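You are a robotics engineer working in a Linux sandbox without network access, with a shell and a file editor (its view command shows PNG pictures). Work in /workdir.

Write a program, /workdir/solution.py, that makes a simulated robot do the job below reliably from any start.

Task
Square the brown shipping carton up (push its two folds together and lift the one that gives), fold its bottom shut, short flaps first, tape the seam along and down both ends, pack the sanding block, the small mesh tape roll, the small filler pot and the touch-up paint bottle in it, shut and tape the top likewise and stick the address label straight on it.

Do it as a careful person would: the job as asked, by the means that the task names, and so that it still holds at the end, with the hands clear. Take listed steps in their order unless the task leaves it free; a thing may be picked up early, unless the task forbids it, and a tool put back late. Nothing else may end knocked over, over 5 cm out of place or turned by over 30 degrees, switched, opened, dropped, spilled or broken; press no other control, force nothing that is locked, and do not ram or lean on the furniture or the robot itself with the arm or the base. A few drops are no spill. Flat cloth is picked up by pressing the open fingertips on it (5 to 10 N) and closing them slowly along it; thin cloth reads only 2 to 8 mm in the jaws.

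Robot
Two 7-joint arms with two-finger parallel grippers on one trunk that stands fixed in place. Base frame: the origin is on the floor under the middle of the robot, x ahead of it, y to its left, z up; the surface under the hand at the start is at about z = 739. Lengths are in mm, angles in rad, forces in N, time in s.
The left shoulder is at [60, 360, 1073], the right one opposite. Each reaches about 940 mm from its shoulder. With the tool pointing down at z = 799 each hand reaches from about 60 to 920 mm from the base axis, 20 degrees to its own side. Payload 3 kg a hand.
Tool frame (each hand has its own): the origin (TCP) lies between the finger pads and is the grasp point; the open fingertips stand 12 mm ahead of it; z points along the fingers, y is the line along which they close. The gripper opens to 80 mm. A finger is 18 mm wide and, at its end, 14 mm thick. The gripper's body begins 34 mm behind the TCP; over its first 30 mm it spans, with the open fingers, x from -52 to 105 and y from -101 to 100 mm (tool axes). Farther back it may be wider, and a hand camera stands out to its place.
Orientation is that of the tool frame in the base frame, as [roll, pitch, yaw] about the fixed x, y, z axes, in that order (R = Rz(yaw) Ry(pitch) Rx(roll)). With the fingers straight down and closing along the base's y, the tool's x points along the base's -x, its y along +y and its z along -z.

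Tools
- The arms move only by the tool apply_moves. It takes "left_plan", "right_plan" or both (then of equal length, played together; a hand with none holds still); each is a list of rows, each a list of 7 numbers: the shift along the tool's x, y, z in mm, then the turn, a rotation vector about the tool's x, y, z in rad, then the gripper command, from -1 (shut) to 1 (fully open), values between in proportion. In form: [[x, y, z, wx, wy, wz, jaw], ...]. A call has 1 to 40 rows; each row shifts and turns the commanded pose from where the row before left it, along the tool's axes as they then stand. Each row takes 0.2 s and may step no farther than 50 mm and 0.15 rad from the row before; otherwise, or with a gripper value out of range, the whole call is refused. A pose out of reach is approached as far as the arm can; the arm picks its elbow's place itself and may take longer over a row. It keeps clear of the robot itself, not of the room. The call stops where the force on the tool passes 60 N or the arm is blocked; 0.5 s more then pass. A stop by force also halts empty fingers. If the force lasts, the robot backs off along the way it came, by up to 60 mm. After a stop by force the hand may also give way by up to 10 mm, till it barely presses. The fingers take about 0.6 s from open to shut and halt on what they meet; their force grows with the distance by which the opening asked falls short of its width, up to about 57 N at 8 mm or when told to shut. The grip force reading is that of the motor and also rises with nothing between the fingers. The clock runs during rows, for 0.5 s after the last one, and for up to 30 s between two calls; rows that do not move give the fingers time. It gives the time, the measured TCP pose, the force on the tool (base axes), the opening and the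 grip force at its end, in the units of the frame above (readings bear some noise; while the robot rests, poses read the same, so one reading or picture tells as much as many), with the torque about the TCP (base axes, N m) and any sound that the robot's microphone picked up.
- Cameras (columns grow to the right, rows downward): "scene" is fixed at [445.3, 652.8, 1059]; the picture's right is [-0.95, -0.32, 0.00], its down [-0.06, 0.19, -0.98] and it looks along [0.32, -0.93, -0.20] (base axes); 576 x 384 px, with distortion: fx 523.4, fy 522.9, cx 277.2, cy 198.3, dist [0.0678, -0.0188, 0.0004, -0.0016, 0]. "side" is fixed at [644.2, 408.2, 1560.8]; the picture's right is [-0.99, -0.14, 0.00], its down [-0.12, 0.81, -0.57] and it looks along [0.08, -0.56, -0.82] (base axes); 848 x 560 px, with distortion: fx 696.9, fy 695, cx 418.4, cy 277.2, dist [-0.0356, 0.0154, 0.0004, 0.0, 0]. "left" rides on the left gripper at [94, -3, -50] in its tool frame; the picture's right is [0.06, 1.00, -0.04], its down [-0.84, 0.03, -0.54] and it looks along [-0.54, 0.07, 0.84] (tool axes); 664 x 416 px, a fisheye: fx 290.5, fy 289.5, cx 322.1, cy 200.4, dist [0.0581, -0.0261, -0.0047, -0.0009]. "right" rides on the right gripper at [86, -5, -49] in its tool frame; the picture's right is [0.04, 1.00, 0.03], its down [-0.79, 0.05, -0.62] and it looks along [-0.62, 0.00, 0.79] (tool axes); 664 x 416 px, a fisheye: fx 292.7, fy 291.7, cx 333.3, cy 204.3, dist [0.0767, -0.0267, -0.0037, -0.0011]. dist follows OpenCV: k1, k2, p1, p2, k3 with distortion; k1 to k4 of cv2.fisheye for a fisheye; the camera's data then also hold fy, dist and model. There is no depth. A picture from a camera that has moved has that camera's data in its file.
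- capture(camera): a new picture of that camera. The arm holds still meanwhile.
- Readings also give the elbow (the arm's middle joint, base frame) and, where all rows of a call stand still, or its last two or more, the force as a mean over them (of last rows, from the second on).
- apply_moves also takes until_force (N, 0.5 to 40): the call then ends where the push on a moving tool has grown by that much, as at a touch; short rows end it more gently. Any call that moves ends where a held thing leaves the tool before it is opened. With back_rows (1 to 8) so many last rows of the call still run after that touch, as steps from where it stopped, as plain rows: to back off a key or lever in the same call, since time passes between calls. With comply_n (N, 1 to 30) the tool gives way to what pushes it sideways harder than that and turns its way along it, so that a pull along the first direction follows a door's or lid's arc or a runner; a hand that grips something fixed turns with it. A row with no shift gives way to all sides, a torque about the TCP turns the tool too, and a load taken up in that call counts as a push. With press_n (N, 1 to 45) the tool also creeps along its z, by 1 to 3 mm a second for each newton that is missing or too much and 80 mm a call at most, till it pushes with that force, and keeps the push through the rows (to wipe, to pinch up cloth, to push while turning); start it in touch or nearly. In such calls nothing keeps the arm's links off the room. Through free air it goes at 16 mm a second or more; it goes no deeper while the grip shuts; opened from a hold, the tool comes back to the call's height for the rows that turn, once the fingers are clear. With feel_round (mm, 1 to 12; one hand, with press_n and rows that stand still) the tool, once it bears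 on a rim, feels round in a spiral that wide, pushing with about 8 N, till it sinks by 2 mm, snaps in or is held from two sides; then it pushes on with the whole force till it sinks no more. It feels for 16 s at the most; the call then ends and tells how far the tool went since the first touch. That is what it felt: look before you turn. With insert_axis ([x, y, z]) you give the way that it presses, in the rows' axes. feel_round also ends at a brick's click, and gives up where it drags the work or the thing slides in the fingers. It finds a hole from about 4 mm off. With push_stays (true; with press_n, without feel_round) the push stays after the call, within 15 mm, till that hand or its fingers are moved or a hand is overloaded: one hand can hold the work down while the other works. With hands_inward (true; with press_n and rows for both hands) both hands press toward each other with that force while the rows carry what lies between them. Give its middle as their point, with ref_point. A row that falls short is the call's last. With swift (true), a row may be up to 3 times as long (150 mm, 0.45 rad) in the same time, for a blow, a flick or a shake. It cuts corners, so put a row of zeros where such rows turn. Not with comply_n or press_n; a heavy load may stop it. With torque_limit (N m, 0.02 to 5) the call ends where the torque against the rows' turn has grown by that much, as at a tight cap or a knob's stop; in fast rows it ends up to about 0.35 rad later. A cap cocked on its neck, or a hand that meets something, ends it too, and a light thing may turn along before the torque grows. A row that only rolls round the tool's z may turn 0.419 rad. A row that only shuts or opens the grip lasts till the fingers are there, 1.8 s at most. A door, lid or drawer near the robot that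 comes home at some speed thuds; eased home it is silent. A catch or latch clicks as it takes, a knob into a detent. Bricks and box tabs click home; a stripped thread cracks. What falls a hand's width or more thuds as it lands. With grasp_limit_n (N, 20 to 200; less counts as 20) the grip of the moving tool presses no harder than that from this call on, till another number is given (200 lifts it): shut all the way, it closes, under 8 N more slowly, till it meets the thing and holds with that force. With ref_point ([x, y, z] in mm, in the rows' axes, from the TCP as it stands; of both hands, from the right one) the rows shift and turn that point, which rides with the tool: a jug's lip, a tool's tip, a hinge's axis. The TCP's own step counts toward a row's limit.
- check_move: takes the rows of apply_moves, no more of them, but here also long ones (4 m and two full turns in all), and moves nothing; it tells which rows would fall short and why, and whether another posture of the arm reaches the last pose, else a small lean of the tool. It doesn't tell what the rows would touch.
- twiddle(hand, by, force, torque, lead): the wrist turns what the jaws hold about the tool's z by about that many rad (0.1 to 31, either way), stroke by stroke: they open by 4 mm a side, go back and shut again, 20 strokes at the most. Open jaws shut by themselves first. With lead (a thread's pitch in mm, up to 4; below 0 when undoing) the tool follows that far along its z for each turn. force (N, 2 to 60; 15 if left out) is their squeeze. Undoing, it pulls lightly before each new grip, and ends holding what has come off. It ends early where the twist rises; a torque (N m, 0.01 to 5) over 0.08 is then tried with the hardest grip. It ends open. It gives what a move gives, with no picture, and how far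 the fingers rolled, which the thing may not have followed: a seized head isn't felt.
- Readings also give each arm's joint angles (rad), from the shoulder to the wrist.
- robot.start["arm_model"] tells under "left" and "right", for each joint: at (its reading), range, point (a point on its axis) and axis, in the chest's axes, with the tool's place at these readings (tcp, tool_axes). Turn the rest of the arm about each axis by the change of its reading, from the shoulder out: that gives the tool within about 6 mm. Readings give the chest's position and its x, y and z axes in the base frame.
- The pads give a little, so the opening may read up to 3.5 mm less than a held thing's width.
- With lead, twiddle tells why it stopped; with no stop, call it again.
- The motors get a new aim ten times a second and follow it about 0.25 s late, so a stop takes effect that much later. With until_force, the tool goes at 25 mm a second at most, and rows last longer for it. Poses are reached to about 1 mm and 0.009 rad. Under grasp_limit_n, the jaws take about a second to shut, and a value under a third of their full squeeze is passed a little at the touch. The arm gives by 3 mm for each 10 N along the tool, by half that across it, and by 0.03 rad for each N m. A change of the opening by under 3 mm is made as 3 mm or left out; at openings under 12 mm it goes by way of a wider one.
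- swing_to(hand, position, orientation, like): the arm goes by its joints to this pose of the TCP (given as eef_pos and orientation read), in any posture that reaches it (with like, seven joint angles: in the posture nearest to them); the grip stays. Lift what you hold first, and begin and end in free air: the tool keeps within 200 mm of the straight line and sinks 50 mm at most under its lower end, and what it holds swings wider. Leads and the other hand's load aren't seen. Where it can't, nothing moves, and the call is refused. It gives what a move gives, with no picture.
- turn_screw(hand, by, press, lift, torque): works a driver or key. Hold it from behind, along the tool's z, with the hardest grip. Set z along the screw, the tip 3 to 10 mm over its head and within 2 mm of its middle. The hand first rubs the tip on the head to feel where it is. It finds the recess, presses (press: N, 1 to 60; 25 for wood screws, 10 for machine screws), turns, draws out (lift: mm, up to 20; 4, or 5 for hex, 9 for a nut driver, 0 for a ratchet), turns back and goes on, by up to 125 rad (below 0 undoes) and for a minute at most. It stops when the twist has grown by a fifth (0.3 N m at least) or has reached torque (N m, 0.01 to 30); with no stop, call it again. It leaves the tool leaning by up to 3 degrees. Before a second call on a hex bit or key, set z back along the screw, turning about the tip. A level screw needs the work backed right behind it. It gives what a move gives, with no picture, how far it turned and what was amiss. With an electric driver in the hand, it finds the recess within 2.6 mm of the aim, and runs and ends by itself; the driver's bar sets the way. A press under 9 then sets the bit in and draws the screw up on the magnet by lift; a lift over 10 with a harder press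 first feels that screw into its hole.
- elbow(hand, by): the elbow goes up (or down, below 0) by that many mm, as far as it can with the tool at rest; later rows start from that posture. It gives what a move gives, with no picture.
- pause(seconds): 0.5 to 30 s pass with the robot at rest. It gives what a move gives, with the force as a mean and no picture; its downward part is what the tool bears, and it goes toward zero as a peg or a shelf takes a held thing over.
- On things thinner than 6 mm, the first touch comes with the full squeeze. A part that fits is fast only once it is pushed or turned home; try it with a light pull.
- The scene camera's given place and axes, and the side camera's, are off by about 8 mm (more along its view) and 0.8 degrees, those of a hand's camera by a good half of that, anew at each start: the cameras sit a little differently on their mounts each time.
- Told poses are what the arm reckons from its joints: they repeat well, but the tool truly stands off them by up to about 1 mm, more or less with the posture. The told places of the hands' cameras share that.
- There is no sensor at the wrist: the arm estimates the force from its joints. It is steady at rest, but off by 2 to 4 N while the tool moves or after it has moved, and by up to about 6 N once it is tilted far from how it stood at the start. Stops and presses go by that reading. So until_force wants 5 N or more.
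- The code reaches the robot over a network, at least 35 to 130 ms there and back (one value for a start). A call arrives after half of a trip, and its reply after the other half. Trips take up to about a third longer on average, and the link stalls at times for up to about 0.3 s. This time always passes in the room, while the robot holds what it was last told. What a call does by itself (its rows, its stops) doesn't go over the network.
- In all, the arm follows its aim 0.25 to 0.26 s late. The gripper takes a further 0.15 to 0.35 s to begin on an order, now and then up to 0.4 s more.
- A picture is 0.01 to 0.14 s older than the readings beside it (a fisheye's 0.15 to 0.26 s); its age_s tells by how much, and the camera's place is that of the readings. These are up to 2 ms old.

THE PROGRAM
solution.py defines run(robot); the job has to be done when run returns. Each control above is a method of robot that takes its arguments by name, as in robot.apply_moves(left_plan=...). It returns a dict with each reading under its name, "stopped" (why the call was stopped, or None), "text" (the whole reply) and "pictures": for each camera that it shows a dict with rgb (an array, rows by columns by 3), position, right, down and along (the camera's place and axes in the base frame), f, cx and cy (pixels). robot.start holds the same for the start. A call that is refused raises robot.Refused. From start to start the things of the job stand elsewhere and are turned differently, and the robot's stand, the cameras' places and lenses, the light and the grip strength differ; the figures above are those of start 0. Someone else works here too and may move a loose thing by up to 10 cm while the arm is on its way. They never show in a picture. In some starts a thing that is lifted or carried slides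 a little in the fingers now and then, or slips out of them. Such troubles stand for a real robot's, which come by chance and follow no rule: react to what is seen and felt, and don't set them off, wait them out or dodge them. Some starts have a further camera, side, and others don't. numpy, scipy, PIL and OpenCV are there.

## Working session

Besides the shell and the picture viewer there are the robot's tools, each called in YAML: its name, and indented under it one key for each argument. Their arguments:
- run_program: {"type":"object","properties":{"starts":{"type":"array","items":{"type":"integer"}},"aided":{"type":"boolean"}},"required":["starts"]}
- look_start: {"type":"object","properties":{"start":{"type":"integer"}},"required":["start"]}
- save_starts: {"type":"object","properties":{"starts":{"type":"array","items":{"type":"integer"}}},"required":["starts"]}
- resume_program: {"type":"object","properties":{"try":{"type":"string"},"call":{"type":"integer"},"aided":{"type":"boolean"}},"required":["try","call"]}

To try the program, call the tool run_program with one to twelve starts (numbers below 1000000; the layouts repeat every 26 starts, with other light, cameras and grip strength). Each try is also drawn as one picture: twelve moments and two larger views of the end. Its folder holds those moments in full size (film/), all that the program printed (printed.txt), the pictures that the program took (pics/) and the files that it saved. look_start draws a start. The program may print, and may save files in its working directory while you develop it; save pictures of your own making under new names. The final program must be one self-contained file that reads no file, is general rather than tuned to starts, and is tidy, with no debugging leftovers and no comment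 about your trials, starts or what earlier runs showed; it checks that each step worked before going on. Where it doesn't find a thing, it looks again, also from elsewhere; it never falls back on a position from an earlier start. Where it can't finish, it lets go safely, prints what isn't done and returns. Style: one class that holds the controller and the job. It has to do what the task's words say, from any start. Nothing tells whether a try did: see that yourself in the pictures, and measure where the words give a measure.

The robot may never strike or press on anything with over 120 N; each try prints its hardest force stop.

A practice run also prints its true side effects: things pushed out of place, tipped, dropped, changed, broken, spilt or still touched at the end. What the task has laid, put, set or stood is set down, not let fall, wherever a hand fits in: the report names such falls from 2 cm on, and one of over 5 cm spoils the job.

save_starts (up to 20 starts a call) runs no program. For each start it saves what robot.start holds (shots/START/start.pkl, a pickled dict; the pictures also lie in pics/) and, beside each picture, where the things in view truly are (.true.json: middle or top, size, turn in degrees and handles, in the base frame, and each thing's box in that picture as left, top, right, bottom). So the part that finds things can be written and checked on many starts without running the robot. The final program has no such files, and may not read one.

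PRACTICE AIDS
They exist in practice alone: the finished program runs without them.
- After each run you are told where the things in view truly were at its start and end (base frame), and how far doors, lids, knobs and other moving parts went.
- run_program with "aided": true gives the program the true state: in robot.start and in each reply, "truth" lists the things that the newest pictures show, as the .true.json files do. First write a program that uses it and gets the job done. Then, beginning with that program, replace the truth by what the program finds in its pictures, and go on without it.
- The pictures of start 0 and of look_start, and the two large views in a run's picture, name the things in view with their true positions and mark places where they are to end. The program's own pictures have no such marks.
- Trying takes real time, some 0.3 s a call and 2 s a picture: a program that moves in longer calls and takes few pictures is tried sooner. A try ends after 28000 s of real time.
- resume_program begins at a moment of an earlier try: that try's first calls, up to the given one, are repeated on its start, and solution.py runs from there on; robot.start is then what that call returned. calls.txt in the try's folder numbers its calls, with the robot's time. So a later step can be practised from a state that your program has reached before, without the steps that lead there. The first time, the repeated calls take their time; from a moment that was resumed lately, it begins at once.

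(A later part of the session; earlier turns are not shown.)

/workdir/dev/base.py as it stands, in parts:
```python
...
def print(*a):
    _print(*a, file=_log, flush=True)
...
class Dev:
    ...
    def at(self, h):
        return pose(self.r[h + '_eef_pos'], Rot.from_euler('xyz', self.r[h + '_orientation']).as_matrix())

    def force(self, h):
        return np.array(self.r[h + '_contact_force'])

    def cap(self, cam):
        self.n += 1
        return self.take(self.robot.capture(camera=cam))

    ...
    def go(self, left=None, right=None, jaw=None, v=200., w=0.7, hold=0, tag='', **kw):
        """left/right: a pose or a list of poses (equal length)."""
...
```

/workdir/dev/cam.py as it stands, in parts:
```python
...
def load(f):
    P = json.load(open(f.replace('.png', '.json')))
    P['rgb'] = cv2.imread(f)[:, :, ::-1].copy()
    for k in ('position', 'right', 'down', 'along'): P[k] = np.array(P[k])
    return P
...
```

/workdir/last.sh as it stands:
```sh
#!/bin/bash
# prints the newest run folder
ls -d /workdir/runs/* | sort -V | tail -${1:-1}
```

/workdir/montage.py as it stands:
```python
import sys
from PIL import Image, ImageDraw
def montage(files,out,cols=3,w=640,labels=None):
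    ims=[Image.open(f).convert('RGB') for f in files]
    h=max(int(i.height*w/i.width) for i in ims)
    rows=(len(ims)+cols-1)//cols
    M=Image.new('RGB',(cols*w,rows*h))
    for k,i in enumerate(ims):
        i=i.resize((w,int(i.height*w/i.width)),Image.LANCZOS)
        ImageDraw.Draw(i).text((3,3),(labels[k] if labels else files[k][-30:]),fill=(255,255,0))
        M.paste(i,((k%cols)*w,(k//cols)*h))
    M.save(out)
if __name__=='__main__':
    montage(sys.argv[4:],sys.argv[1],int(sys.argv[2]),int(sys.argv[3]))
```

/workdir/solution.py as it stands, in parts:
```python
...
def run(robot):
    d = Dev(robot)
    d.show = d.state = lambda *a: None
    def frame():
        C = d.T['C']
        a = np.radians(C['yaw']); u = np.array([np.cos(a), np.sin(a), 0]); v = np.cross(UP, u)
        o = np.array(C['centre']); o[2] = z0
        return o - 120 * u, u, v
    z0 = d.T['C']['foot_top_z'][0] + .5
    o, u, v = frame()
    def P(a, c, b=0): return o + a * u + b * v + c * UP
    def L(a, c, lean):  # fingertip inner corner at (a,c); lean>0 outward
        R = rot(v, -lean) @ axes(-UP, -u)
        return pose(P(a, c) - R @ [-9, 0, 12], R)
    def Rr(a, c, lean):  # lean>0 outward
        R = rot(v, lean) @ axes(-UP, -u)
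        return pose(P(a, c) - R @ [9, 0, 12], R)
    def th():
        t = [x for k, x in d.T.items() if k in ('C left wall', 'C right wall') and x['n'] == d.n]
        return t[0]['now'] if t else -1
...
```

View /tmp/m.jpg

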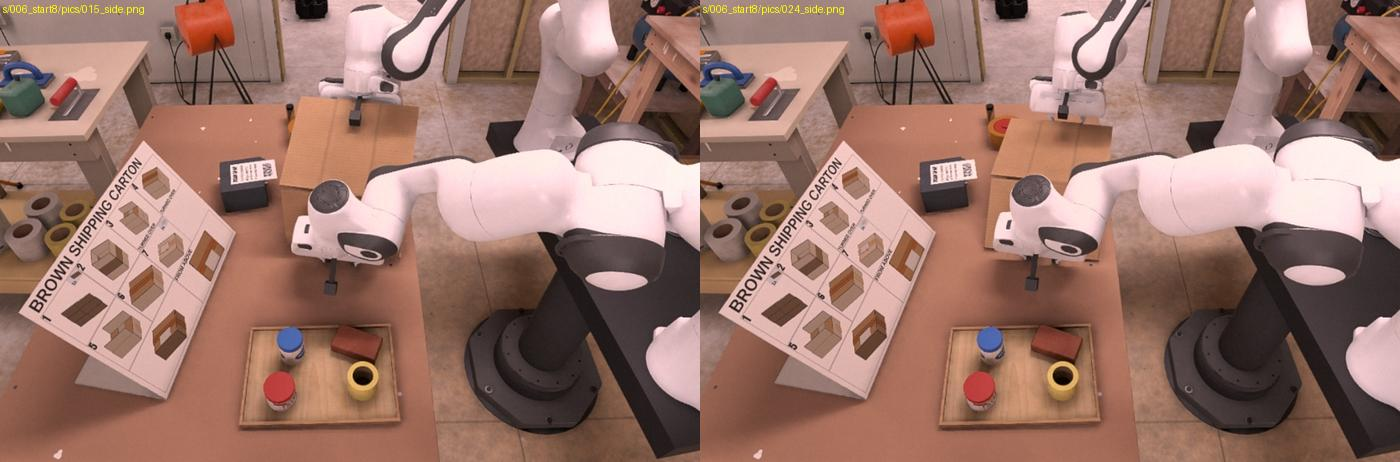

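```bash
cd /workdir
cat > dev/kin.py <<'E'
import numpy as np, pickle
from scipy.spatial.transform import Rotation as Rot
np.set_printoptions(precision=2, suppress=True, linewidth=200)
UP = np.array([0., 0., 1.])
def unit(v):
    v = np.asarray(v, float); return v / np.linalg.norm(v)
def rot(axis, deg): return Rot.from_rotvec(unit(axis) * np.radians(deg)).as_matrix()
def pose(p, R):
    T = np.eye(4); T[:3, :3] = R; T[:3, 3] = p; return T
def axes(z, x):
    z = unit(z); x = np.asarray(x, float); x = unit(x - z * (x @ z)); return np.column_stack([x, np.cross(z, x), z])
def between(A, B, s):
    w = Rot.from_matrix(A[:3, :3].T @ B[:3, :3]).as_rotvec()
    return pose(A[:3, 3] * (1 - s) + B[:3, 3] * s, A[:3, :3] @ Rot.from_rotvec(w * s).as_matrix())
S = pickle.load(open('/workdir/shots/0/start.pkl', 'rb'))
class Arm:
    def __init__(self, h):
        m = S['arm_model'][h]; c = np.array([0, 0, 1073.])
        self.q0 = np.array(m['at']); self.lim = np.array(m['range']); self.p = np.array(m['point']) + c
        self.a = np.array([unit(a) for a in m['axis']])
        self.T0 = pose(np.array(m['tcp']) + c, Rot.from_matrix(np.array(m['tool_axes']).T).as_matrix())
        self.K = [np.array([[0, -a[2], a[1]], [a[2], 0, -a[0]], [-a[1], a[0], 0]]) for a in self.a]
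        self.K2 = [k @ k for k in self.K]
    def fk(self, q):
        R = np.eye(3); t = np.zeros(3); P = np.zeros((7, 3)); A = np.zeros((7, 3)); I = np.eye(3)
        for i in range(7):
            P[i] = R @ self.p[i] + t; A[i] = R @ self.a[i]; d = q[i] - self.q0[i]
            R = R @ (I + np.sin(d) * self.K[i] + (1 - np.cos(d)) * self.K2[i]); t = P[i] - R @ self.p[i]
        return pose(t, R) @ self.T0, P, A
    def ik(self, T, q, n=30, null=.05):
        q = np.array(q, float); mid = self.lim.mean(1); half = (self.lim[:, 1] - self.lim[:, 0]) / 2
        for it in range(n):
            C, P, A = self.fk(q)
            e = np.r_[(T[:3, 3] - C[:3, 3]) / 300, Rot.from_matrix(T[:3, :3] @ C[:3, :3].T).as_rotvec()]
            J = np.r_[np.cross(A, C[:3, 3] - P).T / 300, A.T]
            Ji = J.T @ np.linalg.inv(J @ J.T + 2e-3 * np.eye(6))
            g = -((q - mid) / half) ** 7 * 3; g[2] -= .15 * q[2]
            dq = Ji @ e + (np.eye(7) - Ji @ J) @ g * null * (it < n - 5)
            q = np.clip(q + dq * min(1, .3 / (abs(dq).max() + 1e-9)), self.lim[:, 0], self.lim[:, 1]); q[3] = max(q[3], .5)
        C, P, A = self.fk(q)
        return q, np.linalg.norm(T[:3, 3] - C[:3, 3]) + 300 * Rot.from_matrix(T[:3, :3] @ C[:3, :3].T).magnitude()
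    def follow(self, Ts, q=None, step=6):
        q = self.q0 if q is None else q; out = []
        for T in Ts:
            C = self.fk(q)[0]; worst = 0
            for k in range(1, step + 1):
                q, e = self.ik(between(C, T, k / step), q, 12); worst = max(worst, e)
            out.append((q, e, worst))
        return out
ARM = {h: Arm(h) for h in ('left', 'right')}
E
cat > /tmp/k1.py <<'E'
import sys; sys.path.insert(0,'/workdir/dev')
from kin import *
for slant,a0 in ((45,0),(60,0),(60,20),(70,30)):
  print('slant',slant,a0)
  for c,yaw in (((620,-270),-12),((670,-240),0),((690,-30),0)):
    v=rot(UP,yaw)@[1,0,0]; u=np.cross(v,UP); o=np.array([*c,740.])
    for h,s in (('left',-1),('right',1)):
        z=v*np.cos(np.radians(slant))-s*u*np.sin(np.radians(slant))
        z=rot(u,-a0)@z
        R=axes(z,np.cross(UP,z)*(-s))
        Ts=[pose(o+s*u*95+UP*(125+60*np.sin(np.radians(2*a))),rot(u,-a)@R) for a in (90,60,30,0)]
        r=ARM[h].follow(Ts)
        print('  ',c,h[0],r[0][0],r[-1][0],np.round([x[2] for x in r]),'wrist',np.round(ARM[h].fk(r[-1][0])[1][4]-o))
E
python3 /tmp/k1.py
```

```text
slant 45 0
   (620, -270) l [ 0.32  0.97  0.46  1.35  0.59  0.67 -1.68] [-0.04  1.73  1.14  1.46 -0.82 -0.58 -2.37] [ 0.  0.  0. 35.] wrist [-137.  233.   78.]
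   (620, -270) r [ 0.01  0.39 -0.21  2.19  1.15  0.98 -2.43] [ 1.05  1.13 -1.04  2.56  2.86  1.92 -3.65] [  0.   0.  60. 131.] wrist [-233. -148.  185.]
   (670, -240) l [ 0.24  0.95  0.52  1.44  0.59  0.49 -1.58] [-0.05  1.73  1.21  1.49 -0.58 -0.58 -2.63] [  0.   0.  14. 124.] wrist [-189.  191.  108.]
   (670, -240) r [-0.09  0.57 -0.06  1.86  0.95  1.1  -2.34] [ 0.95  1.28 -1.08  2.28  2.86  1.98 -3.65] [ 0.  0. 27. 74.] wrist [-198. -190.  177.]
   (690, -30) l [ 0.09  0.69  0.27  1.74  0.96  0.73 -2.03] [ 1.35  1.13 -0.98  2.1   2.86  1.37 -3.65] [  0.   0.  17. 147.] wrist [-198.  196.  187.]
   (690, -30) r [ 0.07  0.64  0.17  1.79  1.    0.82 -2.12] [ 1.28  1.13 -1.    2.17  2.86  1.5  -3.65] [  0.   0.  27. 131.] wrist [-198. -194.  185.]
slant 60 0
   (620, -270) l [ 0.32  0.99  0.42  1.35  1.02  0.77 -2.02] [ 1.41  1.26 -0.94  1.66  2.86  1.35 -3.65] [ 0.  0. 10. 70.] wrist [-112.  268.  179.]
   (620, -270) r [ 0.01  0.48 -0.31  2.14  1.32  1.27 -2.58] [ 0.96  1.34 -1.1   2.46  2.86  2.22 -3.65] [ 0.  0. 36. 81.] wrist [-212. -198.  177.]
   (670, -240) l [ 0.22  0.97  0.51  1.43  1.1   0.57 -2.04] [ 1.4   1.22 -0.92  1.69  2.86  1.18 -3.65] [  0.   0.   3. 109.] wrist [-164.  241.  184.]
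   (670, -240) r [-0.1   0.67 -0.13  1.79  1.14  1.35 -2.47] [ 0.79  1.31 -1.1   2.13  2.71  2.2  -3.65] [  0.   0.   1. 135.] wrist [-162. -240.  181.]
   (690, -30) l [ 0.12  0.72  0.16  1.72  1.29  0.95 -2.29] [ 1.26  1.23 -1.02  2.03  2.86  1.66 -3.65] [ 0.  0.  9. 76.] wrist [-166.  239.  178.]
   (690, -30) r [ 0.09  0.69  0.07  1.76  1.28  1.05 -2.34] [ 1.19  1.27 -1.05  2.09  2.86  1.8  -3.65] [ 0.  0.  8. 65.] wrist [-167. -238.  176.]
slant 60 20
   (620, -270) l [ 0.35  1.08  0.35  1.16  0.94  1.04 -1.93] [ 1.45  1.27 -1.02  1.65  2.83  1.27 -3.65] [ 0.  0.  0. 54.] wrist [-109.  260.  204.]
   (620, -270) r [-0.05  0.56 -0.28  2.01  1.17  1.42 -2.51] [ 0.98  1.25 -1.19  2.46  2.67  2.1  -3.65] [  0.   0.   0. 152.] wrist [-197. -197.  217.]
   (670, -240) l [ 0.28  1.01  0.39  1.3   1.05  0.85 -1.96] [ 1.44  1.25 -1.    1.66  2.86  1.09 -3.65] [ 0.  0.  0. 26.] wrist [-159.  232.  206.]
   (670, -240) r [-0.14  0.76 -0.11  1.62  1.    1.52 -2.39] [-0.43  0.63  0.19  2.04  1.64  1.21 -3.65] [  0.   0.   0. 179.] wrist [-125. -244.  238.]
   (690, -30) l [ 0.12  0.8   0.13  1.58  1.15  1.16 -2.2 ] [ 1.34  1.3  -1.13  2.03  2.86  1.59 -3.65] [ 0.  0.  0. 55.] wrist [-161.  231.  203.]
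   (690, -30) r [ 0.06  0.78  0.07  1.62  1.13  1.24 -2.24] [ 1.27  1.32 -1.16  2.09  2.84  1.73 -3.65] [ 0.  0.  0. 70.] wrist [-161. -231.  204.]
slant 70 30
   (620, -270) l [ 0.36  1.12  0.29  1.13  1.17  1.16 -2.09] [ 1.04  1.01 -0.58  1.54  2.34  1.25 -3.65] [ 0.  0.  0. 83.] wrist [-62. 279. 220.]
   (620, -270) r [-0.06  0.65 -0.32  1.96  1.27  1.61 -2.61] [-0.09  0.53 -0.26  2.25  1.73  1.46 -3.65] [  0.   0.   0. 202.] wrist [-142. -242.  241.]
   (670, -240) l [ 0.3   1.04  0.31  1.28  1.31  0.99 -2.16] [ 1.37  1.28 -1.01  1.63  2.79  1.3  -3.65] [ 0.  0.  0. 33.] wrist [-132.  259.  204.]
   (670, -240) r [-0.16  0.85 -0.14  1.55  1.12  1.69 -2.46] [-1.35  1.43  1.2   2.03  0.24  0.62 -3.59] [ 0.  0.  0. 67.] wrist [-135. -259.  198.]
   (690, -30) l [ 0.12  0.86  0.07  1.55  1.32  1.32 -2.32] [ 1.22  1.3  -1.13  1.95  2.71  1.78 -3.65] [ 0.  0.  0. 75.] wrist [-130.  259.  207.]
   (690, -30) r [ 0.07  0.84  0.02  1.58  1.29  1.4  -2.36] [ 0.9   0.97 -0.87  1.95  2.31  1.68 -3.65] [  0.   0.   0. 109.] wrist [-114. -261.  225.]
```

```bash
cd /workdir; cat > /tmp/k1.py <<'E'
import sys; sys.path.insert(0,'/workdir/dev')
from kin import *
for slant in (68,):
  for c in ((620,-270),(680,-240),(700,-30)):
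   for yaw in (-20,0,15):
    v=rot(UP,yaw)@[1,0,0]; u=np.cross(v,UP); o=np.array([*c,740.])
    for h,s in (('left',-1),('right',1)):
        z=v*np.cos(np.radians(slant))-s*u*np.sin(np.radians(slant))
        R=axes(z,-v)
        Ts=[pose(o+s*u*100+UP*(135+60*np.sin(np.radians(2*a))),rot(u,-a)@R) for a in (90,60,30,0)]
        r=ARM[h].follow(Ts)
        P=ARM[h].fk(r[-1][0])[1]
        print('  ',c,yaw,h[0],r[0][0],r[-1][0],np.round([x[2] for x in r]),'wrist',np.round(P[4]-o),round(P[3][2]-740))
print('tape')
for c in ((620,-270),(680,-240),(700,-30)):
   for yaw in (-20,0,15):
    v=rot(UP,yaw)@[1,0,0]; u=np.cross(v,UP); o=np.array([*c,740.])
    for H in (190,105):
        Ts=[]
        for b,z,a in ((132,H-50,88),(120,H+12,80),(-120,H+12,35),(-132,H-60,35),(-132,H-60,70)):
            gx=rot(u,-a)@v; gy=np.cross(u,gx)
            p=o+b*v+z*UP-190*gx+35*gy
            Ts.append(pose(p,axes(-u,-gx)))
        r=ARM['right'].follow(Ts)
        print('  ',c,yaw,H,r[0][0],r[3][0],np.round([x[1] for x in r]))
E
python3 /tmp/k1.py
```

```text
   (620, -270) -20 l [0.37 1.09 0.28 1.12 1.11 1.09 1.06] [ 0.25  1.06  0.43  1.39  1.75  0.97 -0.99] [0. 0. 0. 0.] wrist [-21. 299. 209.] 423
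   (620, -270) -20 r [-0.22  0.42 -0.11  2.25  1.44  1.26  0.5 ] [-0.35  0.5  -0.02  2.39  1.93  1.49 -1.33] [0. 0. 0. 0.] wrist [-188. -234.  220.] 572
   (620, -270) 0 l [0.36 0.86 0.36 1.55 1.55 0.69 0.81] [ 0.28  0.89  0.44  1.68  2.36  0.89 -1.42] [0. 0. 0. 0.] wrist [-90. 287. 222.] 472
   (620, -270) 0 r [-0.25  0.62 -0.09  1.9   1.12  1.48  0.58] [-0.44  0.65  0.05  2.07  1.54  1.55 -1.16] [0. 0. 0. 0.] wrist [-110. -279.  216.] 534
   (620, -270) 15 l [0.39 0.78 0.4  1.66 2.04 0.49 0.51] [ 0.38  0.81  0.4   1.81  2.83  0.96 -1.68] [0. 0. 0. 5.] wrist [-143.  268.  222.] 494
   (620, -270) 15 r [-0.25  0.78 -0.06  1.59  0.94  1.66  0.61] [-0.48  0.8   0.11  1.79  1.29  1.65 -1.02] [0. 0. 0. 0.] wrist [ -45. -296.  210.] 494
   (680, -240) -20 l [0.36 1.33 0.25 0.69 1.02 1.26 1.22] [ 0.23  1.17  0.4   1.18  1.62  1.01 -0.84] [0. 0. 0. 0.] wrist [-32. 299. 201.] 388
   (680, -240) -20 r [-0.19  0.52 -0.04  2.08  1.48  1.2   0.58] [-0.31  0.57  0.06  2.24  2.01  1.39 -1.28] [0. 0. 0. 0.] wrist [-191. -231.  219.] 555
   (680, -240) 0 l [0.32 0.94 0.31 1.4  1.42 0.77 0.93] [ 0.21  0.97  0.45  1.54  2.2   0.85 -1.3 ] [0. 0. 0. 0.] wrist [-99. 283. 220.] 449
   (680, -240) 0 r [-0.23  0.73 -0.03  1.71  1.15  1.45  0.68] [-0.4   0.74  0.11  1.91  1.59  1.47 -1.08] [0. 0. 0. 0.] wrist [-116. -276.  213.] 511
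   (680, -240) 15 l [0.34 0.85 0.38 1.56 1.84 0.52 0.67] [ 0.29  0.88  0.41  1.69  2.69  0.89 -1.61] [0. 0. 0. 0.] wrist [-148.  264.  223.] 476
   (680, -240) 15 r [-0.24  0.93 -0.    1.34  0.96  1.67  0.74] [-0.43  0.91  0.17  1.6   1.33  1.59 -0.92] [0. 0. 0. 0.] wrist [ -52. -296.  205.] 462
   (700, -30) -20 l [0.09 1.06 0.13 1.14 1.05 1.44 0.95] [-0.06  1.    0.28  1.47  1.52  1.3  -0.89] [0. 0. 0. 0.] wrist [-29. 299. 203.] 438
   (700, -30) -20 r [0.03 0.56 0.18 2.02 1.77 0.88 0.58] [-0.04  0.62  0.25  2.16  2.41  1.19 -1.43] [0. 0. 0. 0.] wrist [-182. -240.  222.] 544
   (700, -30) 0 l [0.09 0.76 0.14 1.67 1.38 1.08 0.79] [-0.02  0.78  0.25  1.85  1.99  1.17 -1.18] [0. 0. 0. 0.] wrist [-109.  279.  216.] 502
   (700, -30) 0 r [-0.02  0.74  0.15  1.71  1.31  1.14  0.77] [-0.12  0.76  0.25  1.9   1.9   1.22 -1.16] [0. 0. 0. 0.] wrist [-110. -279.  216.] 508
   (700, -30) 15 l [0.13 0.63 0.17 1.9  1.72 0.88 0.64] [ 0.04  0.67  0.26  2.04  2.39  1.13 -1.4 ] [0. 0. 0. 0.] wrist [-162.  253.  222.] 530
   (700, -30) 15 r [-0.02  0.94  0.14  1.35  1.06  1.39  0.87] [-0.16  0.92  0.28  1.62  1.55  1.32 -0.95] [0. 0. 0. 0.] wrist [ -50. -296.  207.] 463
tape
   (620, -270) -20 190 [-0.21  0.56 -0.03  1.68  1.66  1.49  0.87] [ 0.05 -0.37 -0.06  3.04  1.88  1.4  -0.54] [ 0.  0. 12. 21.  0.]
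   (620, -270) -20 105 [-0.24  0.7   0.01  1.65  1.65  1.48  0.75] [-0.12  0.07  0.08  2.96  1.87  1.53 -0.85] [0. 0. 0. 0. 0.]
   (620, -270) 0 190 [-0.21  0.79  0.04  1.31  1.46  1.71  1.  ] [-0.39 -0.13 -0.04  2.82  1.18  1.75 -0.54] [0. 0. 0. 0. 0.]
   (620, -270) 0 105 [-0.22  0.92  0.07  1.28  1.42  1.68  0.9 ] [-0.37  0.19 -0.03  2.75  1.18  1.66 -0.77] [0. 0. 0. 0. 0.]
   (620, -270) 15 190 [-0.18  1.    0.11  0.97  1.34  1.89  1.13] [-0.45  0.09 -0.07  2.53  0.86  1.94 -0.58] [0. 0. 0. 0. 0.]
   (620, -270) 15 105 [-0.19  1.13  0.13  0.92  1.28  1.87  1.03] [-0.45  0.33 -0.05  2.48  0.84  1.81 -0.73] [0. 0. 0. 0. 0.]
   (680, -240) -20 190 [-0.19  0.72  0.04  1.41  1.65  1.4   0.96] [ 0.   -0.18  0.11  2.87  2.    1.39 -0.55] [0. 0. 0. 0. 0.]
   (680, -240) -20 105 [-0.22  0.86  0.08  1.39  1.64  1.39  0.85] [-0.12  0.17  0.19  2.79  1.98  1.47 -0.8 ] [0. 0. 0. 0. 0.]
   (680, -240) 0 190 [-0.18  1.05  0.12  0.88  1.43  1.65  1.18] [-0.32 -0.02  0.05  2.69  1.33  1.69 -0.5 ] [0. 0. 0. 0. 0.]
   (680, -240) 0 105 [-0.19  1.19  0.14  0.82  1.39  1.63  1.09] [-0.32  0.26  0.07  2.62  1.31  1.62 -0.7 ] [0. 0. 0. 0. 0.]
   (680, -240) 15 190 [-0.13  1.51  0.64  0.5   0.93  1.88  1.52] [-0.68  0.18  0.29  2.41  0.97  1.86 -0.48] [279.   0.   0.   0.   0.]
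   (680, -240) 15 105 [-0.12  1.64  0.67  0.5   0.87  1.88  1.43] [-0.65  0.41  0.27  2.37  0.91  1.72 -0.6 ] [312.   0.   0.   0.   0.]
   (700, -30) -20 190 [0.04 0.81 0.19 1.28 1.73 1.06 0.95] [ 0.28  0.1   0.39  2.52  2.52  1.1  -0.69] [0. 0. 0. 0. 0.]
   (700, -30) -20 105 [0.01 0.95 0.23 1.25 1.73 1.07 0.84] [ 0.1   0.38  0.53  2.47  2.48  1.19 -0.91] [0. 0. 0. 0. 0.]
   (700, -30) 0 190 [0.12 1.35 0.26 0.5  1.35 1.36 1.38] [ 0.04  0.06  0.32  2.59  1.88  1.39 -0.49] [94.  0.  0.  0.  0.]
   (700, -30) 0 105 [0.11 1.46 0.31 0.5  1.31 1.35 1.28] [-0.03  0.33  0.37  2.52  1.84  1.37 -0.7 ] [102.   0.   0.   0.   0.]
   (700, -30) 15 190 [0.18 1.59 1.   0.5  0.57 1.67 1.6 ] [-1.3   1.1   1.47  2.54  0.7   0.77 -0.04] [444. 219.   0.   0.   0.]
   (700, -30) 15 105 [0.19 1.69 1.03 0.5  0.53 1.69 1.51] [-1.13  1.08  1.23  2.47  0.75  0.81 -0.25] [462. 208.   0.   0.   0.]
```

```bash
cd /workdir; cat > dev/e5.py <<'E'

def run(robot):
    d = Dev(robot)
    d.show = d.state = lambda *a: None
    C = d.T['C']
    z0 = C['foot_top_z'][0] + .5
    a = np.radians(C['yaw']); u = np.array([np.cos(a), np.sin(a), 0]); v = np.cross(UP, u)
    o = np.array(C['centre']) + 290 * u; o[2] = z0
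    def P(a, c, b=0): return o + a * u + b * v + c * UP
    def L(a, c, lean, y=40, z=12):
        R = rot(v, -lean) @ axes(-UP, -v)
        return pose(P(a, c) - R @ [0, y, z], R)
    def Rr(a, c, lean):  # lean>0 outward
        R = rot(v, lean) @ axes(-UP, u)
        return pose(P(a, c) - R @ [-9, 0, 12], R)
    def th():
        t = [x for k, x in d.T.items() if k in ('C left wall', 'C right wall') and x['n'] == d.n]
        return t[0]['now'] if t else -1
    def rep(tag):
        f = lambda h: np.round([d.force(h) @ u, d.force(h) @ v, d.force(h)[2]], 1)
        print(d.n, tag, 'FL', f('left'), 'FR', f('right'), 'th', th(), 'tilt', d.T['C']['tilt'], 'C', np.round(np.array([u, v, UP]) @ (np.array(d.T['C']['centre']) - o)), (d.r['stopped'] or '')[:80])
    d.go(L(-422, 120, 7), Rr(12, 120, -18), jaw={'left': 80, 'right': 50}, tag='above'); d.q()
    d.go([L(-420, 12, 7), L(-420, 2.5, 7)], [Rr(10, 10, -18), Rr(10, 1, -18)]); rep('down')
    for s, lift in ((4, 0), (5, 10), (7, 55), (10, 55), (12, 55), (14, 55)):
        d.go(L(-410 + s, 2.5 + lift, 7), Rr(-s + 3, 1, -18), v=40); rep('sq %d' % s)
        if th() > 5: break
    def arc(a, k=None):
        t = np.radians(a); s = -np.interp(a, [12, 30, 60], [0, 35, 120])
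        k = np.interp(a, [13, 25, 45, 60], [8, 4, 2, 1]) if k is None else k
        lean = np.interp(a, [45, 60, 90, 115], [-18, -5, 22, 42])
        dd = np.interp(a, [20, 60], [0, 22]); ll = np.interp(a, [13, 40], [7, 25])
        e = np.radians(max(0, a + ll - 90))
        hr = np.interp(a, [65, 90, 115], [1, 12, 45])
        return (L(s - 170 - 240 * np.cos(t) - 4 * np.sin(t) + k, 3 + 240 * np.sin(t), ll, 40 - dd * np.sin(e), 12 - dd * np.cos(e)),
                Rr(s + 4 * np.sin(t) - k - hr * min(0, np.cos(t)) / np.sin(t), hr, lean))
    for r in ((15, 20, 25), (30, 35, 40), (45, 50, 55, 60), (65, 70, 75), (80, 85, 90), (95, 100), (105, 110), (115,)):
        d.go(*[list(x) for x in zip(*[arc(a) for a in r])], v=80); rep(r[-1])
        if r[-1] in (60, 115): d.cap('side'); d.cap('left')
    d.q()
    for a in (105, 95, 85, 75):
        d.go(left=arc(a, -2)[0], v=40); rep('back %d' % a)
    d.cap('side')
E
cat dev/base.py dev/e5.py > solution.py
```

```text
(no output)
```

run_program:
  starts: [8]
  aided: true

```text
start 8: the program ran to its end; ended at 30 s after 25 calls; force stops 1, the hardest at 74 N; side effects: none; picture: runs/007_start8/film.png
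truly, at the start (base frame, mm): brown shipping carton middle [670.0, -77.0, 737.0], turned -107.0 degrees; sanding block middle [687.0, 216.0, 754.0], turned 61.0 degrees; brown shipping carton inside top [628.0, -64.0, 824.0], turned -107.0 degrees; small mesh tape roll middle [688.0, 297.0, 765.0], turned -178.0 degrees; small filler pot middle [836.0, 300.0, 767.0], turned -134.0 degrees; touch-up paint bottle middle [812.0, 216.0, 775.0], turned 78.0 degrees; address label middle [884.0, -267.0, 810.0], turned -86.0 degrees; brown shipping carton back bottom flap middle [530.0, -211.0, 747.0], turned to 0.0 degrees (shut 90.0, open 0.0); touch-up goods board middle [763.0, 259.0, 741.0], turned -96.0 degrees; brown shipping carton back wall middle [620.0, -239.0, 747.0], turned to 178.0 degrees (shut 90.0, open 0.0); brown shipping carton left bottom flap middle [595.0, -17.0, 744.0], turned to 0.0 degrees (shut 90.0, open 0.0); brown shipping carton back top flap middle [710.0, -267.0, 747.0], turned to 0.0 degrees (shut 90.0, open 0.0); brown shipping carton front bottom flap middle [581.0, -49.0, 737.0], turned to 0.0 degrees (shut 90.0, open 0.0); brown shipping carton left wall middle [681.0, -43.0, 744.0], turned to 2.0 degrees (shut 90.0, open 0.0); brown shipping carton front top flap middle [760.0, -105.0, 737.0], turned to 0.0 degrees (shut 90.0, open 0.0); red tape gun middle [702.0, -464.0, 764.0], turned -39.0 degrees
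truly, at the end (base frame, mm): brown shipping carton middle [716.0, 31.0, 743.0], turned -109.0 degrees; sanding block middle [687.0, 216.0, 754.0], turned 61.0 degrees; brown shipping carton inside top [673.0, 41.0, 830.0], turned -109.0 degrees; small mesh tape roll middle [688.0, 297.0, 765.0], turned -178.0 degrees; small filler pot middle [836.0, 300.0, 767.0], turned -134.0 degrees; touch-up paint bottle middle [812.0, 216.0, 775.0], turned 78.0 degrees; address label middle [884.0, -267.0, 810.0], turned -86.0 degrees; brown shipping carton right wall middle [651.0, -162.0, 754.0], turned to 14.3 degrees (shut 90.0, open 0.0); brown shipping carton right bottom flap middle [566.0, -133.0, 754.0], turned to 0.7 degrees (shut 90.0, open 0.0); brown shipping carton right top flap middle [736.0, -191.0, 754.0], turned to 0.2 degrees (shut 90.0, open 0.0); brown shipping carton back wall middle [663.0, -127.0, 781.0], turned to 165.7 degrees (shut 90.0, open 0.0); brown shipping carton back bottom flap middle [574.0, -97.0, 781.0], turned to 0.0 degrees (shut 90.0, open 0.0); brown shipping carton back top flap middle [752.0, -157.0, 781.0], turned to 0.0 degrees (shut 90.0, open 0.0); red tape gun middle [707.0, -459.0, 764.0], turned -26.0 degrees; brown shipping carton left wall middle [728.0, 66.0, 770.0], turned to 14.3 degrees (shut 90.0, open 0.0); brown shipping carton left bottom flap middle [643.0, 95.0, 770.0], turned to -0.0 degrees (shut 90.0, open 0.0)
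truly, parts that move: brown shipping carton back bottom flap turns from 90 (shut) to 0 (open) degrees: 0 at the start, 0 to 0 on the way, 0 at the end; brown shipping carton back wall turns from 90 (shut) to 0 (open) degrees: 178 at the start, 106.2 to 178 on the way, 165.7 at the end; brown shipping carton left bottom flap turns from 90 (shut) to 0 (open) degrees: 0 at the start, 0 to 0 on the way, -0 at the end; brown shipping carton back top flap turns from 90 (shut) to 0 (open) degrees: 0 at the start, 0 to 0 on the way, 0 at the end; brown shipping carton front bottom flap turns from 90 (shut) to 0 (open) degrees: 0 at the start, 0 to 0.9 on the way, 0.9 at the end; brown shipping carton left wall turns from 90 (shut) to 0 (open) degrees: 2 at the start, 2 to 73.8 on the way, 14.3 at the end; brown shipping carton front top flap turns from 90 (shut) to 0 (open) degrees: 0 at the start, 0 to 0.8 on the way, 0.8 at the end; brown shipping carton left top flap turns from 90 (shut) to 0 (open) degrees: 0 at the start, 0 to 0 on the way, 0 at the end
```

```bash
cd /workdir; R=$(./last.sh); cat $R/log.txt | cut -c1-200; python3 montage.py /tmp/m.jpg 3 560 $(ls $R/pics/*.png | tail -5)
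```

```text
      q [ 0.32  0.78  0.2   1.46 -0.02  0.9   0.18] [ 0.05  0.3  -0.01  2.24 -0.43  0.77 -0.89]
2 down FL [ 0.  -0.1 -0.8] FR [ 0.8  0.9 -1.1] th 2.0 tilt 0 C [-290.   -0.    2.] 
      MISS left [1.97 3.64 0.31] 0.004
      MISS right [-1.49 -3.59 -0.19] 0.006
3 sq 4 FL [-6.5 -0.2 -1. ] FR [9.9 2.1 2.6] th 2.0 tilt 0 C [-290.    1.    2.] 
      MISS left [ 1.86  5.09 -0.79] 0.006
      MISS right [-1.78 -4.44 -0.19] 0.006
4 sq 5 FL [-8.2  0.2 -2.1] FR [11.2 -0.2  3.4] th 2.0 tilt 1 C [-291.   -0.    8.] 
      MISS left [3.04 4.81 0.51] 0.007
      MISS right [-2.16 -5.16 -0.09] 0.008
5 sq 7 FL [-8.3 -0.3 -0.6] FR [12.2 -0.7  3.7] th 2.0 tilt 8 C [-290.    1.   40.] 
      MISS left [3.92 7.58 0.91] 0.011
      MISS right [-2.94 -7.83 -0.09] 0.012
6 sq 10 FL [-14.1   0.4   0.2] FR [18.7 -0.8  4.8] th 2.0 tilt 8 C [-290.    1.   40.] 
      MISS left [4.8  9.19 0.31] 0.013
      MISS right [-3.53 -9.74 -0.09] 0.013
7 sq 12 FL [-16.3   0.4  -0.1] FR [20.8  0.2  5.2] th 2.0 tilt 8 C [-290.    1.   40.] 
      MISS left [4.89 9.6  1.21] 0.014
      MISS right [ -4.01 -10.15  -0.19] 0.013
8 sq 14 FL [-16.8   0.3   0.9] FR [22.9 -0.3  3.2] th 15.5 tilt 13 C [-292.    2.   30.] 
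      MISS left [2.37 4.74 1.48] 0.012
      MISS right [-1.86 -4.11 -0.19] 0.007
9 25 FL [-7.4  0.   0.9] FR [12.9  1.7  1.4] th 26.6 tilt 25 C [-308.    1.   52.] 
      MISS left [3.57 8.07 2.02] 0.018
      MISS right [-0.29 -6.13  2.81] 0.029
10 40 FL [-13.7  -1.    1.6] FR [17.7 -0.   8.9] th 37.5 tilt 38 C [-329.    2.   76.] 
      MISS left [ 6.73 13.3   9.61] 0.039
      MISS right [  0.04 -11.3    3.46] 0.047
11 60 FL [-21.3  -2.5  14.7] FR [27.8  1.9 10.8] th 55.8 tilt 56 C [-354.    3.  102.] 
      MISS left [ 3.18  1.52 19.05] 0.039
      MISS right [ -2.04 -13.88  -0.84] 0.051
14 75 FL [-23.7  -0.7  40.5] FR [33.8  0.1 -1.5] th 73.8 tilt 74 C [-321.    3.  118.] 
      MISS left [20.64 50.05 11.42] 0.048
      MISS right [ 0.33 -7.18 -4.65] 0.16
15 90 FL [-1.4 -0.5 -2.6] FR [-0.8  0.2 -2.7] th 26.4 tilt 20 C [-396.   12.   44.] stopped in row 3 (left hand): the force on the tool passed its limit at 74 N (th
      MISS left [-0.98 -2.29  5.73] 0.017
16 100 FL [ 0.5 -2.   0.2] FR [-2.1 -2.1  1.2] th 14.3 tilt 3 C [-407.   12.    8.] 
      MISS left [-0.69 -2.72  6.07] 0.018
17 110 FL [-0.5 -0.5 -0.8] FR [-3.   0.8  0.1] th 14.3 tilt 3 C [-407.   12.    8.] 
      MISS left [-1.81 -2.79  5.84] 0.016
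18 115 FL [ 0.2 -0.9 -0.8] FR [ 0.4 -1.1 -1.8] th 14.3 tilt 3 C [-407.   12.    8.] 
      q [0.45 0.86 0.39 1.16 0.15 0.98 0.31] [-1.01  0.98  0.94  2.28 -0.11  0.18 -1.51]
      MISS left [-1.6  -2.23  5.05] 0.019
21 back 105 FL [ 0.3 -2.  -1.2] FR [-0.9 -1.3 -1.2] th 14.3 tilt 3 C [-407.   12.    8.] 
      MISS left [-1.18 -2.54  4.65] 0.018
22 back 95 FL [ 0.6 -1.3  0.6] FR [-1.  -0.8 -2.5] th 14.3 tilt 3 C [-407.   12.    8.] 
      MISS left [-1.49 -2.37  4.05] 0.018
23 back 85 FL [ 0.7 -0.6 -0.6] FR [-0.9 -1.1 -2.6] th 14.3 tilt 3 C [-407.   12.    8.] 
      MISS left [-1.89 -2.65  3.85] 0.018
24 back 75 FL [ 0.6 -2.2 -0.1] FR [-0.8 -1.1 -2.7] th 14.3 tilt 3 C [-407.   12.    8.] 
```

View /tmp/m.jpg

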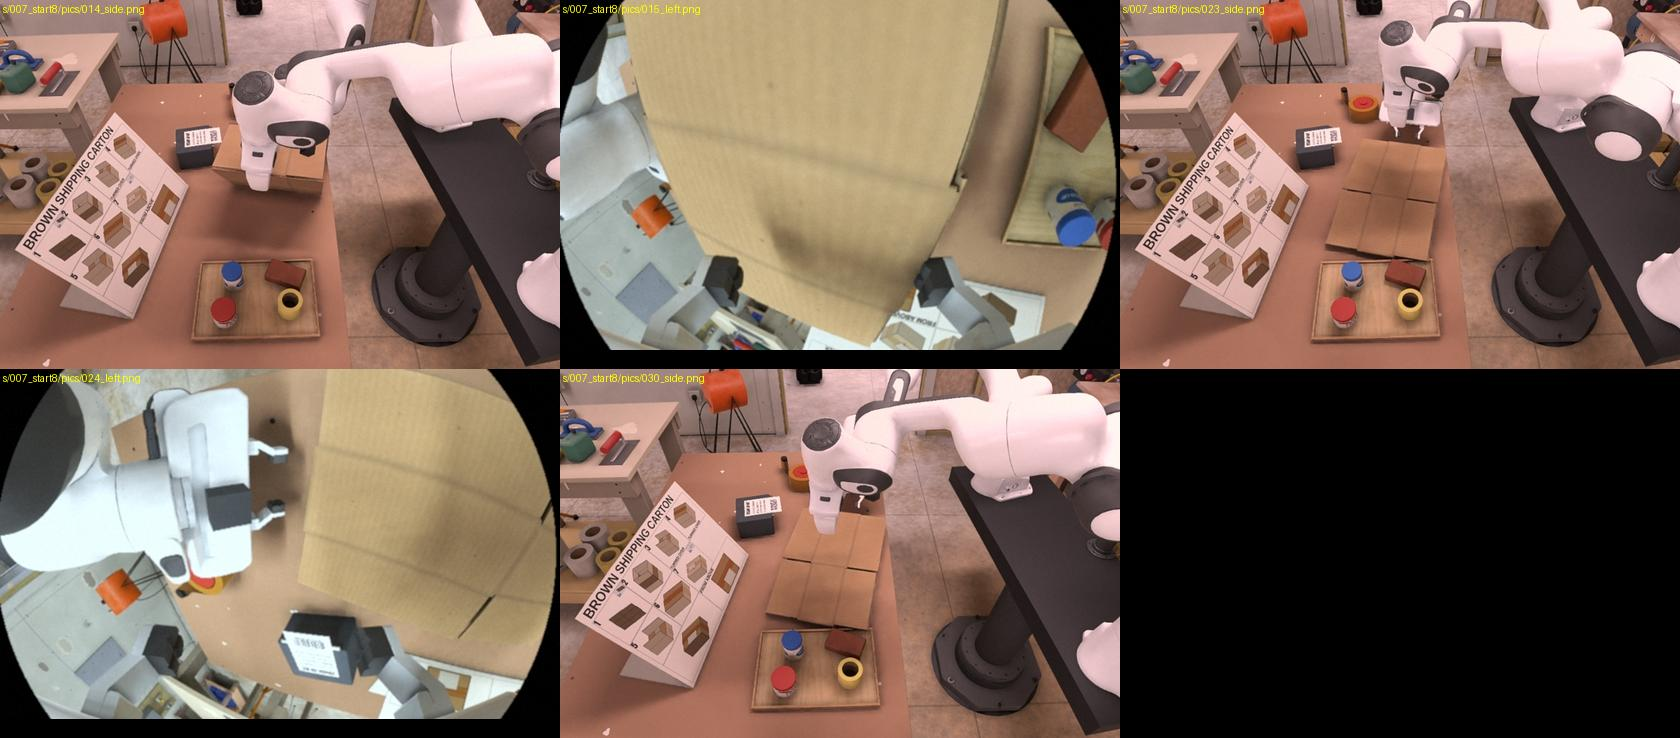

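```bash
cd /workdir; python3 - <<'E'
s=open('dev/e5.py').read()
a=s.index("    def arc(")
s=s[:a]+'''    def arc(a, k=None):
        t = np.radians(a); s = -np.interp(a, [12, 30, 60], [0, 35, 120])
        k = np.interp(a, [13, 25, 45, 80, 90], [8, 4, 3, 3, 3]) if k is None else k
        lean = np.interp(a, [45, 65, 88], [-18, -2, 22])
        ll = np.interp(a, [13, 40], [7, 20])
        hr = 1.5 + 18 * max(0, np.sin(np.radians(lean)))
        return (L(s - 170 - (240 - k) * np.cos(t), 4 + (240 - k) * np.sin(t), ll),
                Rr(s + 4 * np.sin(t) - k * np.cos(t) + (2 if lean < -10 else 0), hr, lean))
    for r in ((15, 20, 25), (30, 35, 40), (45, 50, 55, 60), (65, 70, 75), (80, 85)):
        d.go(*[list(x) for x in zip(*[arc(a) for a in r])], v=80); rep(r[-1])
    d.go(right=[Rr(-100, 30, 20), Rr(-20, 130, 20)]); rep('right away')
    for r in ((90, 95, 100), (105, 110), (115,), (110, 105, 100), (95, 90)):
        d.go(left=[arc(a)[0] for a in r], v=80); rep(r[-1])
    d.cap('side'); d.cap('left')
    d.go(left=arc(90, -10)[0], v=30); rep('free')
    robot.pause(seconds=10); d.n += 1
    d.go(left=arc(90, -60)[0]); rep('free')
    d.cap('side')
'''
s=s.replace("(d.r['stopped'] or '')[:80])","'dL', np.round(np.array([u, UP]) @ (d.at('left') - d.cmd['left'])[:3, 3], 1), 'dR', np.round(np.array([u, UP]) @ (d.at('right') - d.cmd['right'])[:3, 3], 1), (d.r['stopped'] or '')[:80])")
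open('dev/e5.py','w').write(s)
E
cat dev/base.py dev/e5.py > solution.py
```

```text
(no output)
```

run_program:
  starts: [8]
  aided: true

```text
start 8: the program ran to its end; ended at 40 s after 24 calls; force stops 0; side effects: none; picture: runs/008_start8/film.png
truly, at the start (base frame, mm): brown shipping carton middle [670.0, -77.0, 737.0], turned -107.0 degrees; sanding block middle [687.0, 216.0, 754.0], turned 61.0 degrees; brown shipping carton inside top [628.0, -64.0, 824.0], turned -107.0 degrees; small mesh tape roll middle [688.0, 297.0, 765.0], turned -178.0 degrees; small filler pot middle [836.0, 300.0, 767.0], turned -134.0 degrees; touch-up paint bottle middle [812.0, 216.0, 775.0], turned 78.0 degrees; address label middle [884.0, -267.0, 810.0], turned -86.0 degrees; brown shipping carton back bottom flap middle [530.0, -211.0, 747.0], turned to 0.0 degrees (shut 90.0, open 0.0); touch-up goods board middle [763.0, 259.0, 741.0], turned -96.0 degrees; brown shipping carton back wall middle [620.0, -239.0, 747.0], turned to 178.0 degrees (shut 90.0, open 0.0); brown shipping carton left bottom flap middle [595.0, -17.0, 744.0], turned to 0.0 degrees (shut 90.0, open 0.0); brown shipping carton back top flap middle [710.0, -267.0, 747.0], turned to 0.0 degrees (shut 90.0, open 0.0); brown shipping carton front bottom flap middle [581.0, -49.0, 737.0], turned to 0.0 degrees (shut 90.0, open 0.0); brown shipping carton left wall middle [681.0, -43.0, 744.0], turned to 2.0 degrees (shut 90.0, open 0.0); brown shipping carton front top flap middle [760.0, -105.0, 737.0], turned to 0.0 degrees (shut 90.0, open 0.0); red tape gun middle [702.0, -464.0, 764.0], turned -39.0 degrees
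truly, at the end (base frame, mm): brown shipping carton middle [714.0, 62.0, 753.0], turned -108.0 degrees; sanding block middle [688.0, 220.0, 754.0], turned 63.0 degrees; brown shipping carton inside top [668.0, 64.0, 839.0], turned -108.0 degrees; small mesh tape roll middle [688.0, 297.0, 765.0], turned -178.0 degrees; small filler pot middle [836.0, 300.0, 767.0], turned -134.0 degrees; touch-up paint bottle middle [812.0, 216.0, 775.0], turned 78.0 degrees; address label middle [884.0, -267.0, 810.0], turned -86.0 degrees; red tape gun middle [702.0, -465.0, 764.0], turned -38.0 degrees; brown shipping carton back wall middle [670.0, -77.0, 846.0], turned to 140.7 degrees (shut 90.0, open 0.0); brown shipping carton back bottom flap middle [581.0, -49.0, 846.0], turned to 0.0 degrees (shut 90.0, open 0.0); brown shipping carton back top flap middle [760.0, -105.0, 846.0], turned to 0.0 degrees (shut 90.0, open 0.0); brown shipping carton right wall middle [656.0, -122.0, 782.0], turned to 39.3 degrees (shut 90.0, open 0.0); brown shipping carton right top flap middle [742.0, -149.0, 782.0], turned to 0.4 degrees (shut 90.0, open 0.0); brown shipping carton right bottom flap middle [570.0, -95.0, 782.0], turned to 0.3 degrees (shut 90.0, open 0.0); brown shipping carton left wall middle [728.0, 107.0, 818.0], turned to 39.3 degrees (shut 90.0, open 0.0); brown shipping carton left bottom flap middle [642.0, 134.0, 818.0], turned to 0.2 degrees (shut 90.0, open 0.0)
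truly, parts that move: brown shipping carton back bottom flap turns from 90 (shut) to 0 (open) degrees: 0 at the start, 0 to 0 on the way, 0 at the end; brown shipping carton back wall turns from 90 (shut) to 0 (open) degrees: 178 at the start, 62.3 to 178 on the way, 140.7 at the end; brown shipping carton left bottom flap turns from 90 (shut) to 0 (open) degrees: 0 at the start, 0 to 0.2 on the way, 0.2 at the end; brown shipping carton back top flap turns from 90 (shut) to 0 (open) degrees: 0 at the start, 0 to 0 on the way, 0 at the end; brown shipping carton front bottom flap turns from 90 (shut) to 0 (open) degrees: 0 at the start, -0.1 to 0 on the way, -0.1 at the end; brown shipping carton left wall turns from 90 (shut) to 0 (open) degrees: 2 at the start, 2 to 117.8 on the way, 39.3 at the end; brown shipping carton front top flap turns from 90 (shut) to 0 (open) degrees: 0 at the start, 0 to 0.1 on the way, 0.1 at the end; brown shipping carton left top flap turns from 90 (shut) to 0 (open) degrees: 0 at the start, 0 to 0.1 on the way, 0.1 at the end
```

```bash
cd /workdir; R=$(./last.sh); grep -v MISS $R/log.txt | cut -c1-200; python3 montage.py /tmp/m.jpg 3 500 $(ls $R/pics/*.png | tail -3)
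```

```text
      q [ 0.32  0.77  0.2   1.47 -0.02  0.89  0.18] [ 0.05  0.3  -0.    2.23 -0.42  0.77 -0.9 ]
2 down FL [ 0.  -0.7 -0.6] FR [ 1.1 -0.4  0.2] th 2.0 tilt 0 C [-290.   -0.    2.] dL [0.3 0.3] dR [-0.7 -0.1] 
3 sq 4 FL [-6.8  0.  -1.9] FR [9.9 0.6 2.7] th 2.0 tilt 0 C [-291.   -0.    2.] dL [-4.3 -0.5] dR [3.6 0. ] 
4 sq 5 FL [-7.8  0.5 -2.2] FR [11.   1.4  2.3] th 2.0 tilt 1 C [-291.   -0.    8.] dL [-5.5 -0.7] dR [ 4.6 -0.1] 
5 sq 7 FL [-7.9 -0.4 -0.7] FR [14.2  1.3  3.1] th 2.0 tilt 8 C [-290.   -0.   40.] dL [-5.5 -0.5] dR [ 6.1 -0.1] 
6 sq 10 FL [-14.4   0.4  -0.1] FR [20.4 -0.4  5.2] th 2.0 tilt 8 C [-290.    1.   42.] dL [-8.6  1. ] dR [ 8.7 -0.1] 
7 sq 12 FL [-13.7   0.7   0.1] FR [21.2 -0.5  5.7] th 15.5 tilt 14 C [-291.    1.   30.] dL [-8.9  0.5] dR [9.2 0. ] 
8 25 FL [-5.7 -0.6  1.2] FR [ 8.9 -1.3  4.2] th 26.9 tilt 25 C [-306.   -1.   52.] dL [-3.6  1.4] dR [ 3.9 -0.6] 
9 40 FL [-11.3  -1.8   0.7] FR [16.4 -1.4  5.8] th 30.8 tilt 36 C [-327.    1.   86.] dL [-7.9  1. ] dR [5.4 1.6] 
10 60 FL [-10.3  -0.8   1.7] FR [15.2  2.2 16.2] th 60.4 tilt 60 C [-358.    1.  106.] dL [-6.7  2.6] dR [4.4 7.7] 
11 75 FL [-6.1 -1.8  7.5] FR [6.  1.4 6.9] th 77.7 tilt 78 C [-333.    1.  120.] dL [-4.4  4.9] dR [2.3 2.5] 
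12 85 FL [-1.4 -1.2  5.4] FR [-0.3 -0.1 -2.6] th 90.0 tilt 90 C [-314.   -0.  124.] dL [-1.1  3.7] dR [-0.4  0.6] 
13 right away FL [-1.  -1.3  5.7] FR [-1.5  0.4 -3.8] th 90.2 tilt 90 C [-314.   -0.  124.] dL [-0.6  4.2] dR [-0.8 -0.4] 
14 100 FL [ 0.2 -2.   1.9] FR [-0.6  1.2 -1.5] th 103.6 tilt 104 C [-280.    0.  120.] dL [-0.4  1.2] dR [-0.7 -0.3] 
15 110 FL [-1.2 -1.7 -0.1] FR [-0.9  0.7 -1.7] th 113.2 tilt 114 C [-260.   -0.  116.] dL [-0.6  0.6] dR [-0.5 -0.3] 
16 115 FL [-8.9 -1.9  3.6] FR [ 7.   0.4 -2.9] th 117.8 tilt 117 C [-256.    1.  112.] dL [-5.1  3.4] dR [ 2.5 -0.5] 
17 100 FL [0.6 0.3 3.9] FR [-1.6 -0.5 -1.3] th 103.6 tilt 104 C [-281.   -1.  120.] dL [-0.6  3.1] dR [-0.7 -0.1] 
18 90 FL [1.2 0.2 8.2] FR [-1.5 -0.5 -1.4] th 93.7 tilt 94 C [-302.   -1.  124.] dL [-0.   5.5] dR [-0.6 -0.1] 
21 free FL [ 0.5 -0.5 -1.3] FR [-1.6 -0.5 -1.3] th 62.9 tilt 63 C [-364.    0.  110.] dL [-0.6  0.6] dR [-0.7 -0.2] 
23 free FL [ 1.1 -1.9 -1.7] FR [-1.6 -0.3 -1.3] th 39.3 tilt 8 C [-436.    1.   18.] dL [-1.  -0.3] dR [-0.7 -0.3] 
```

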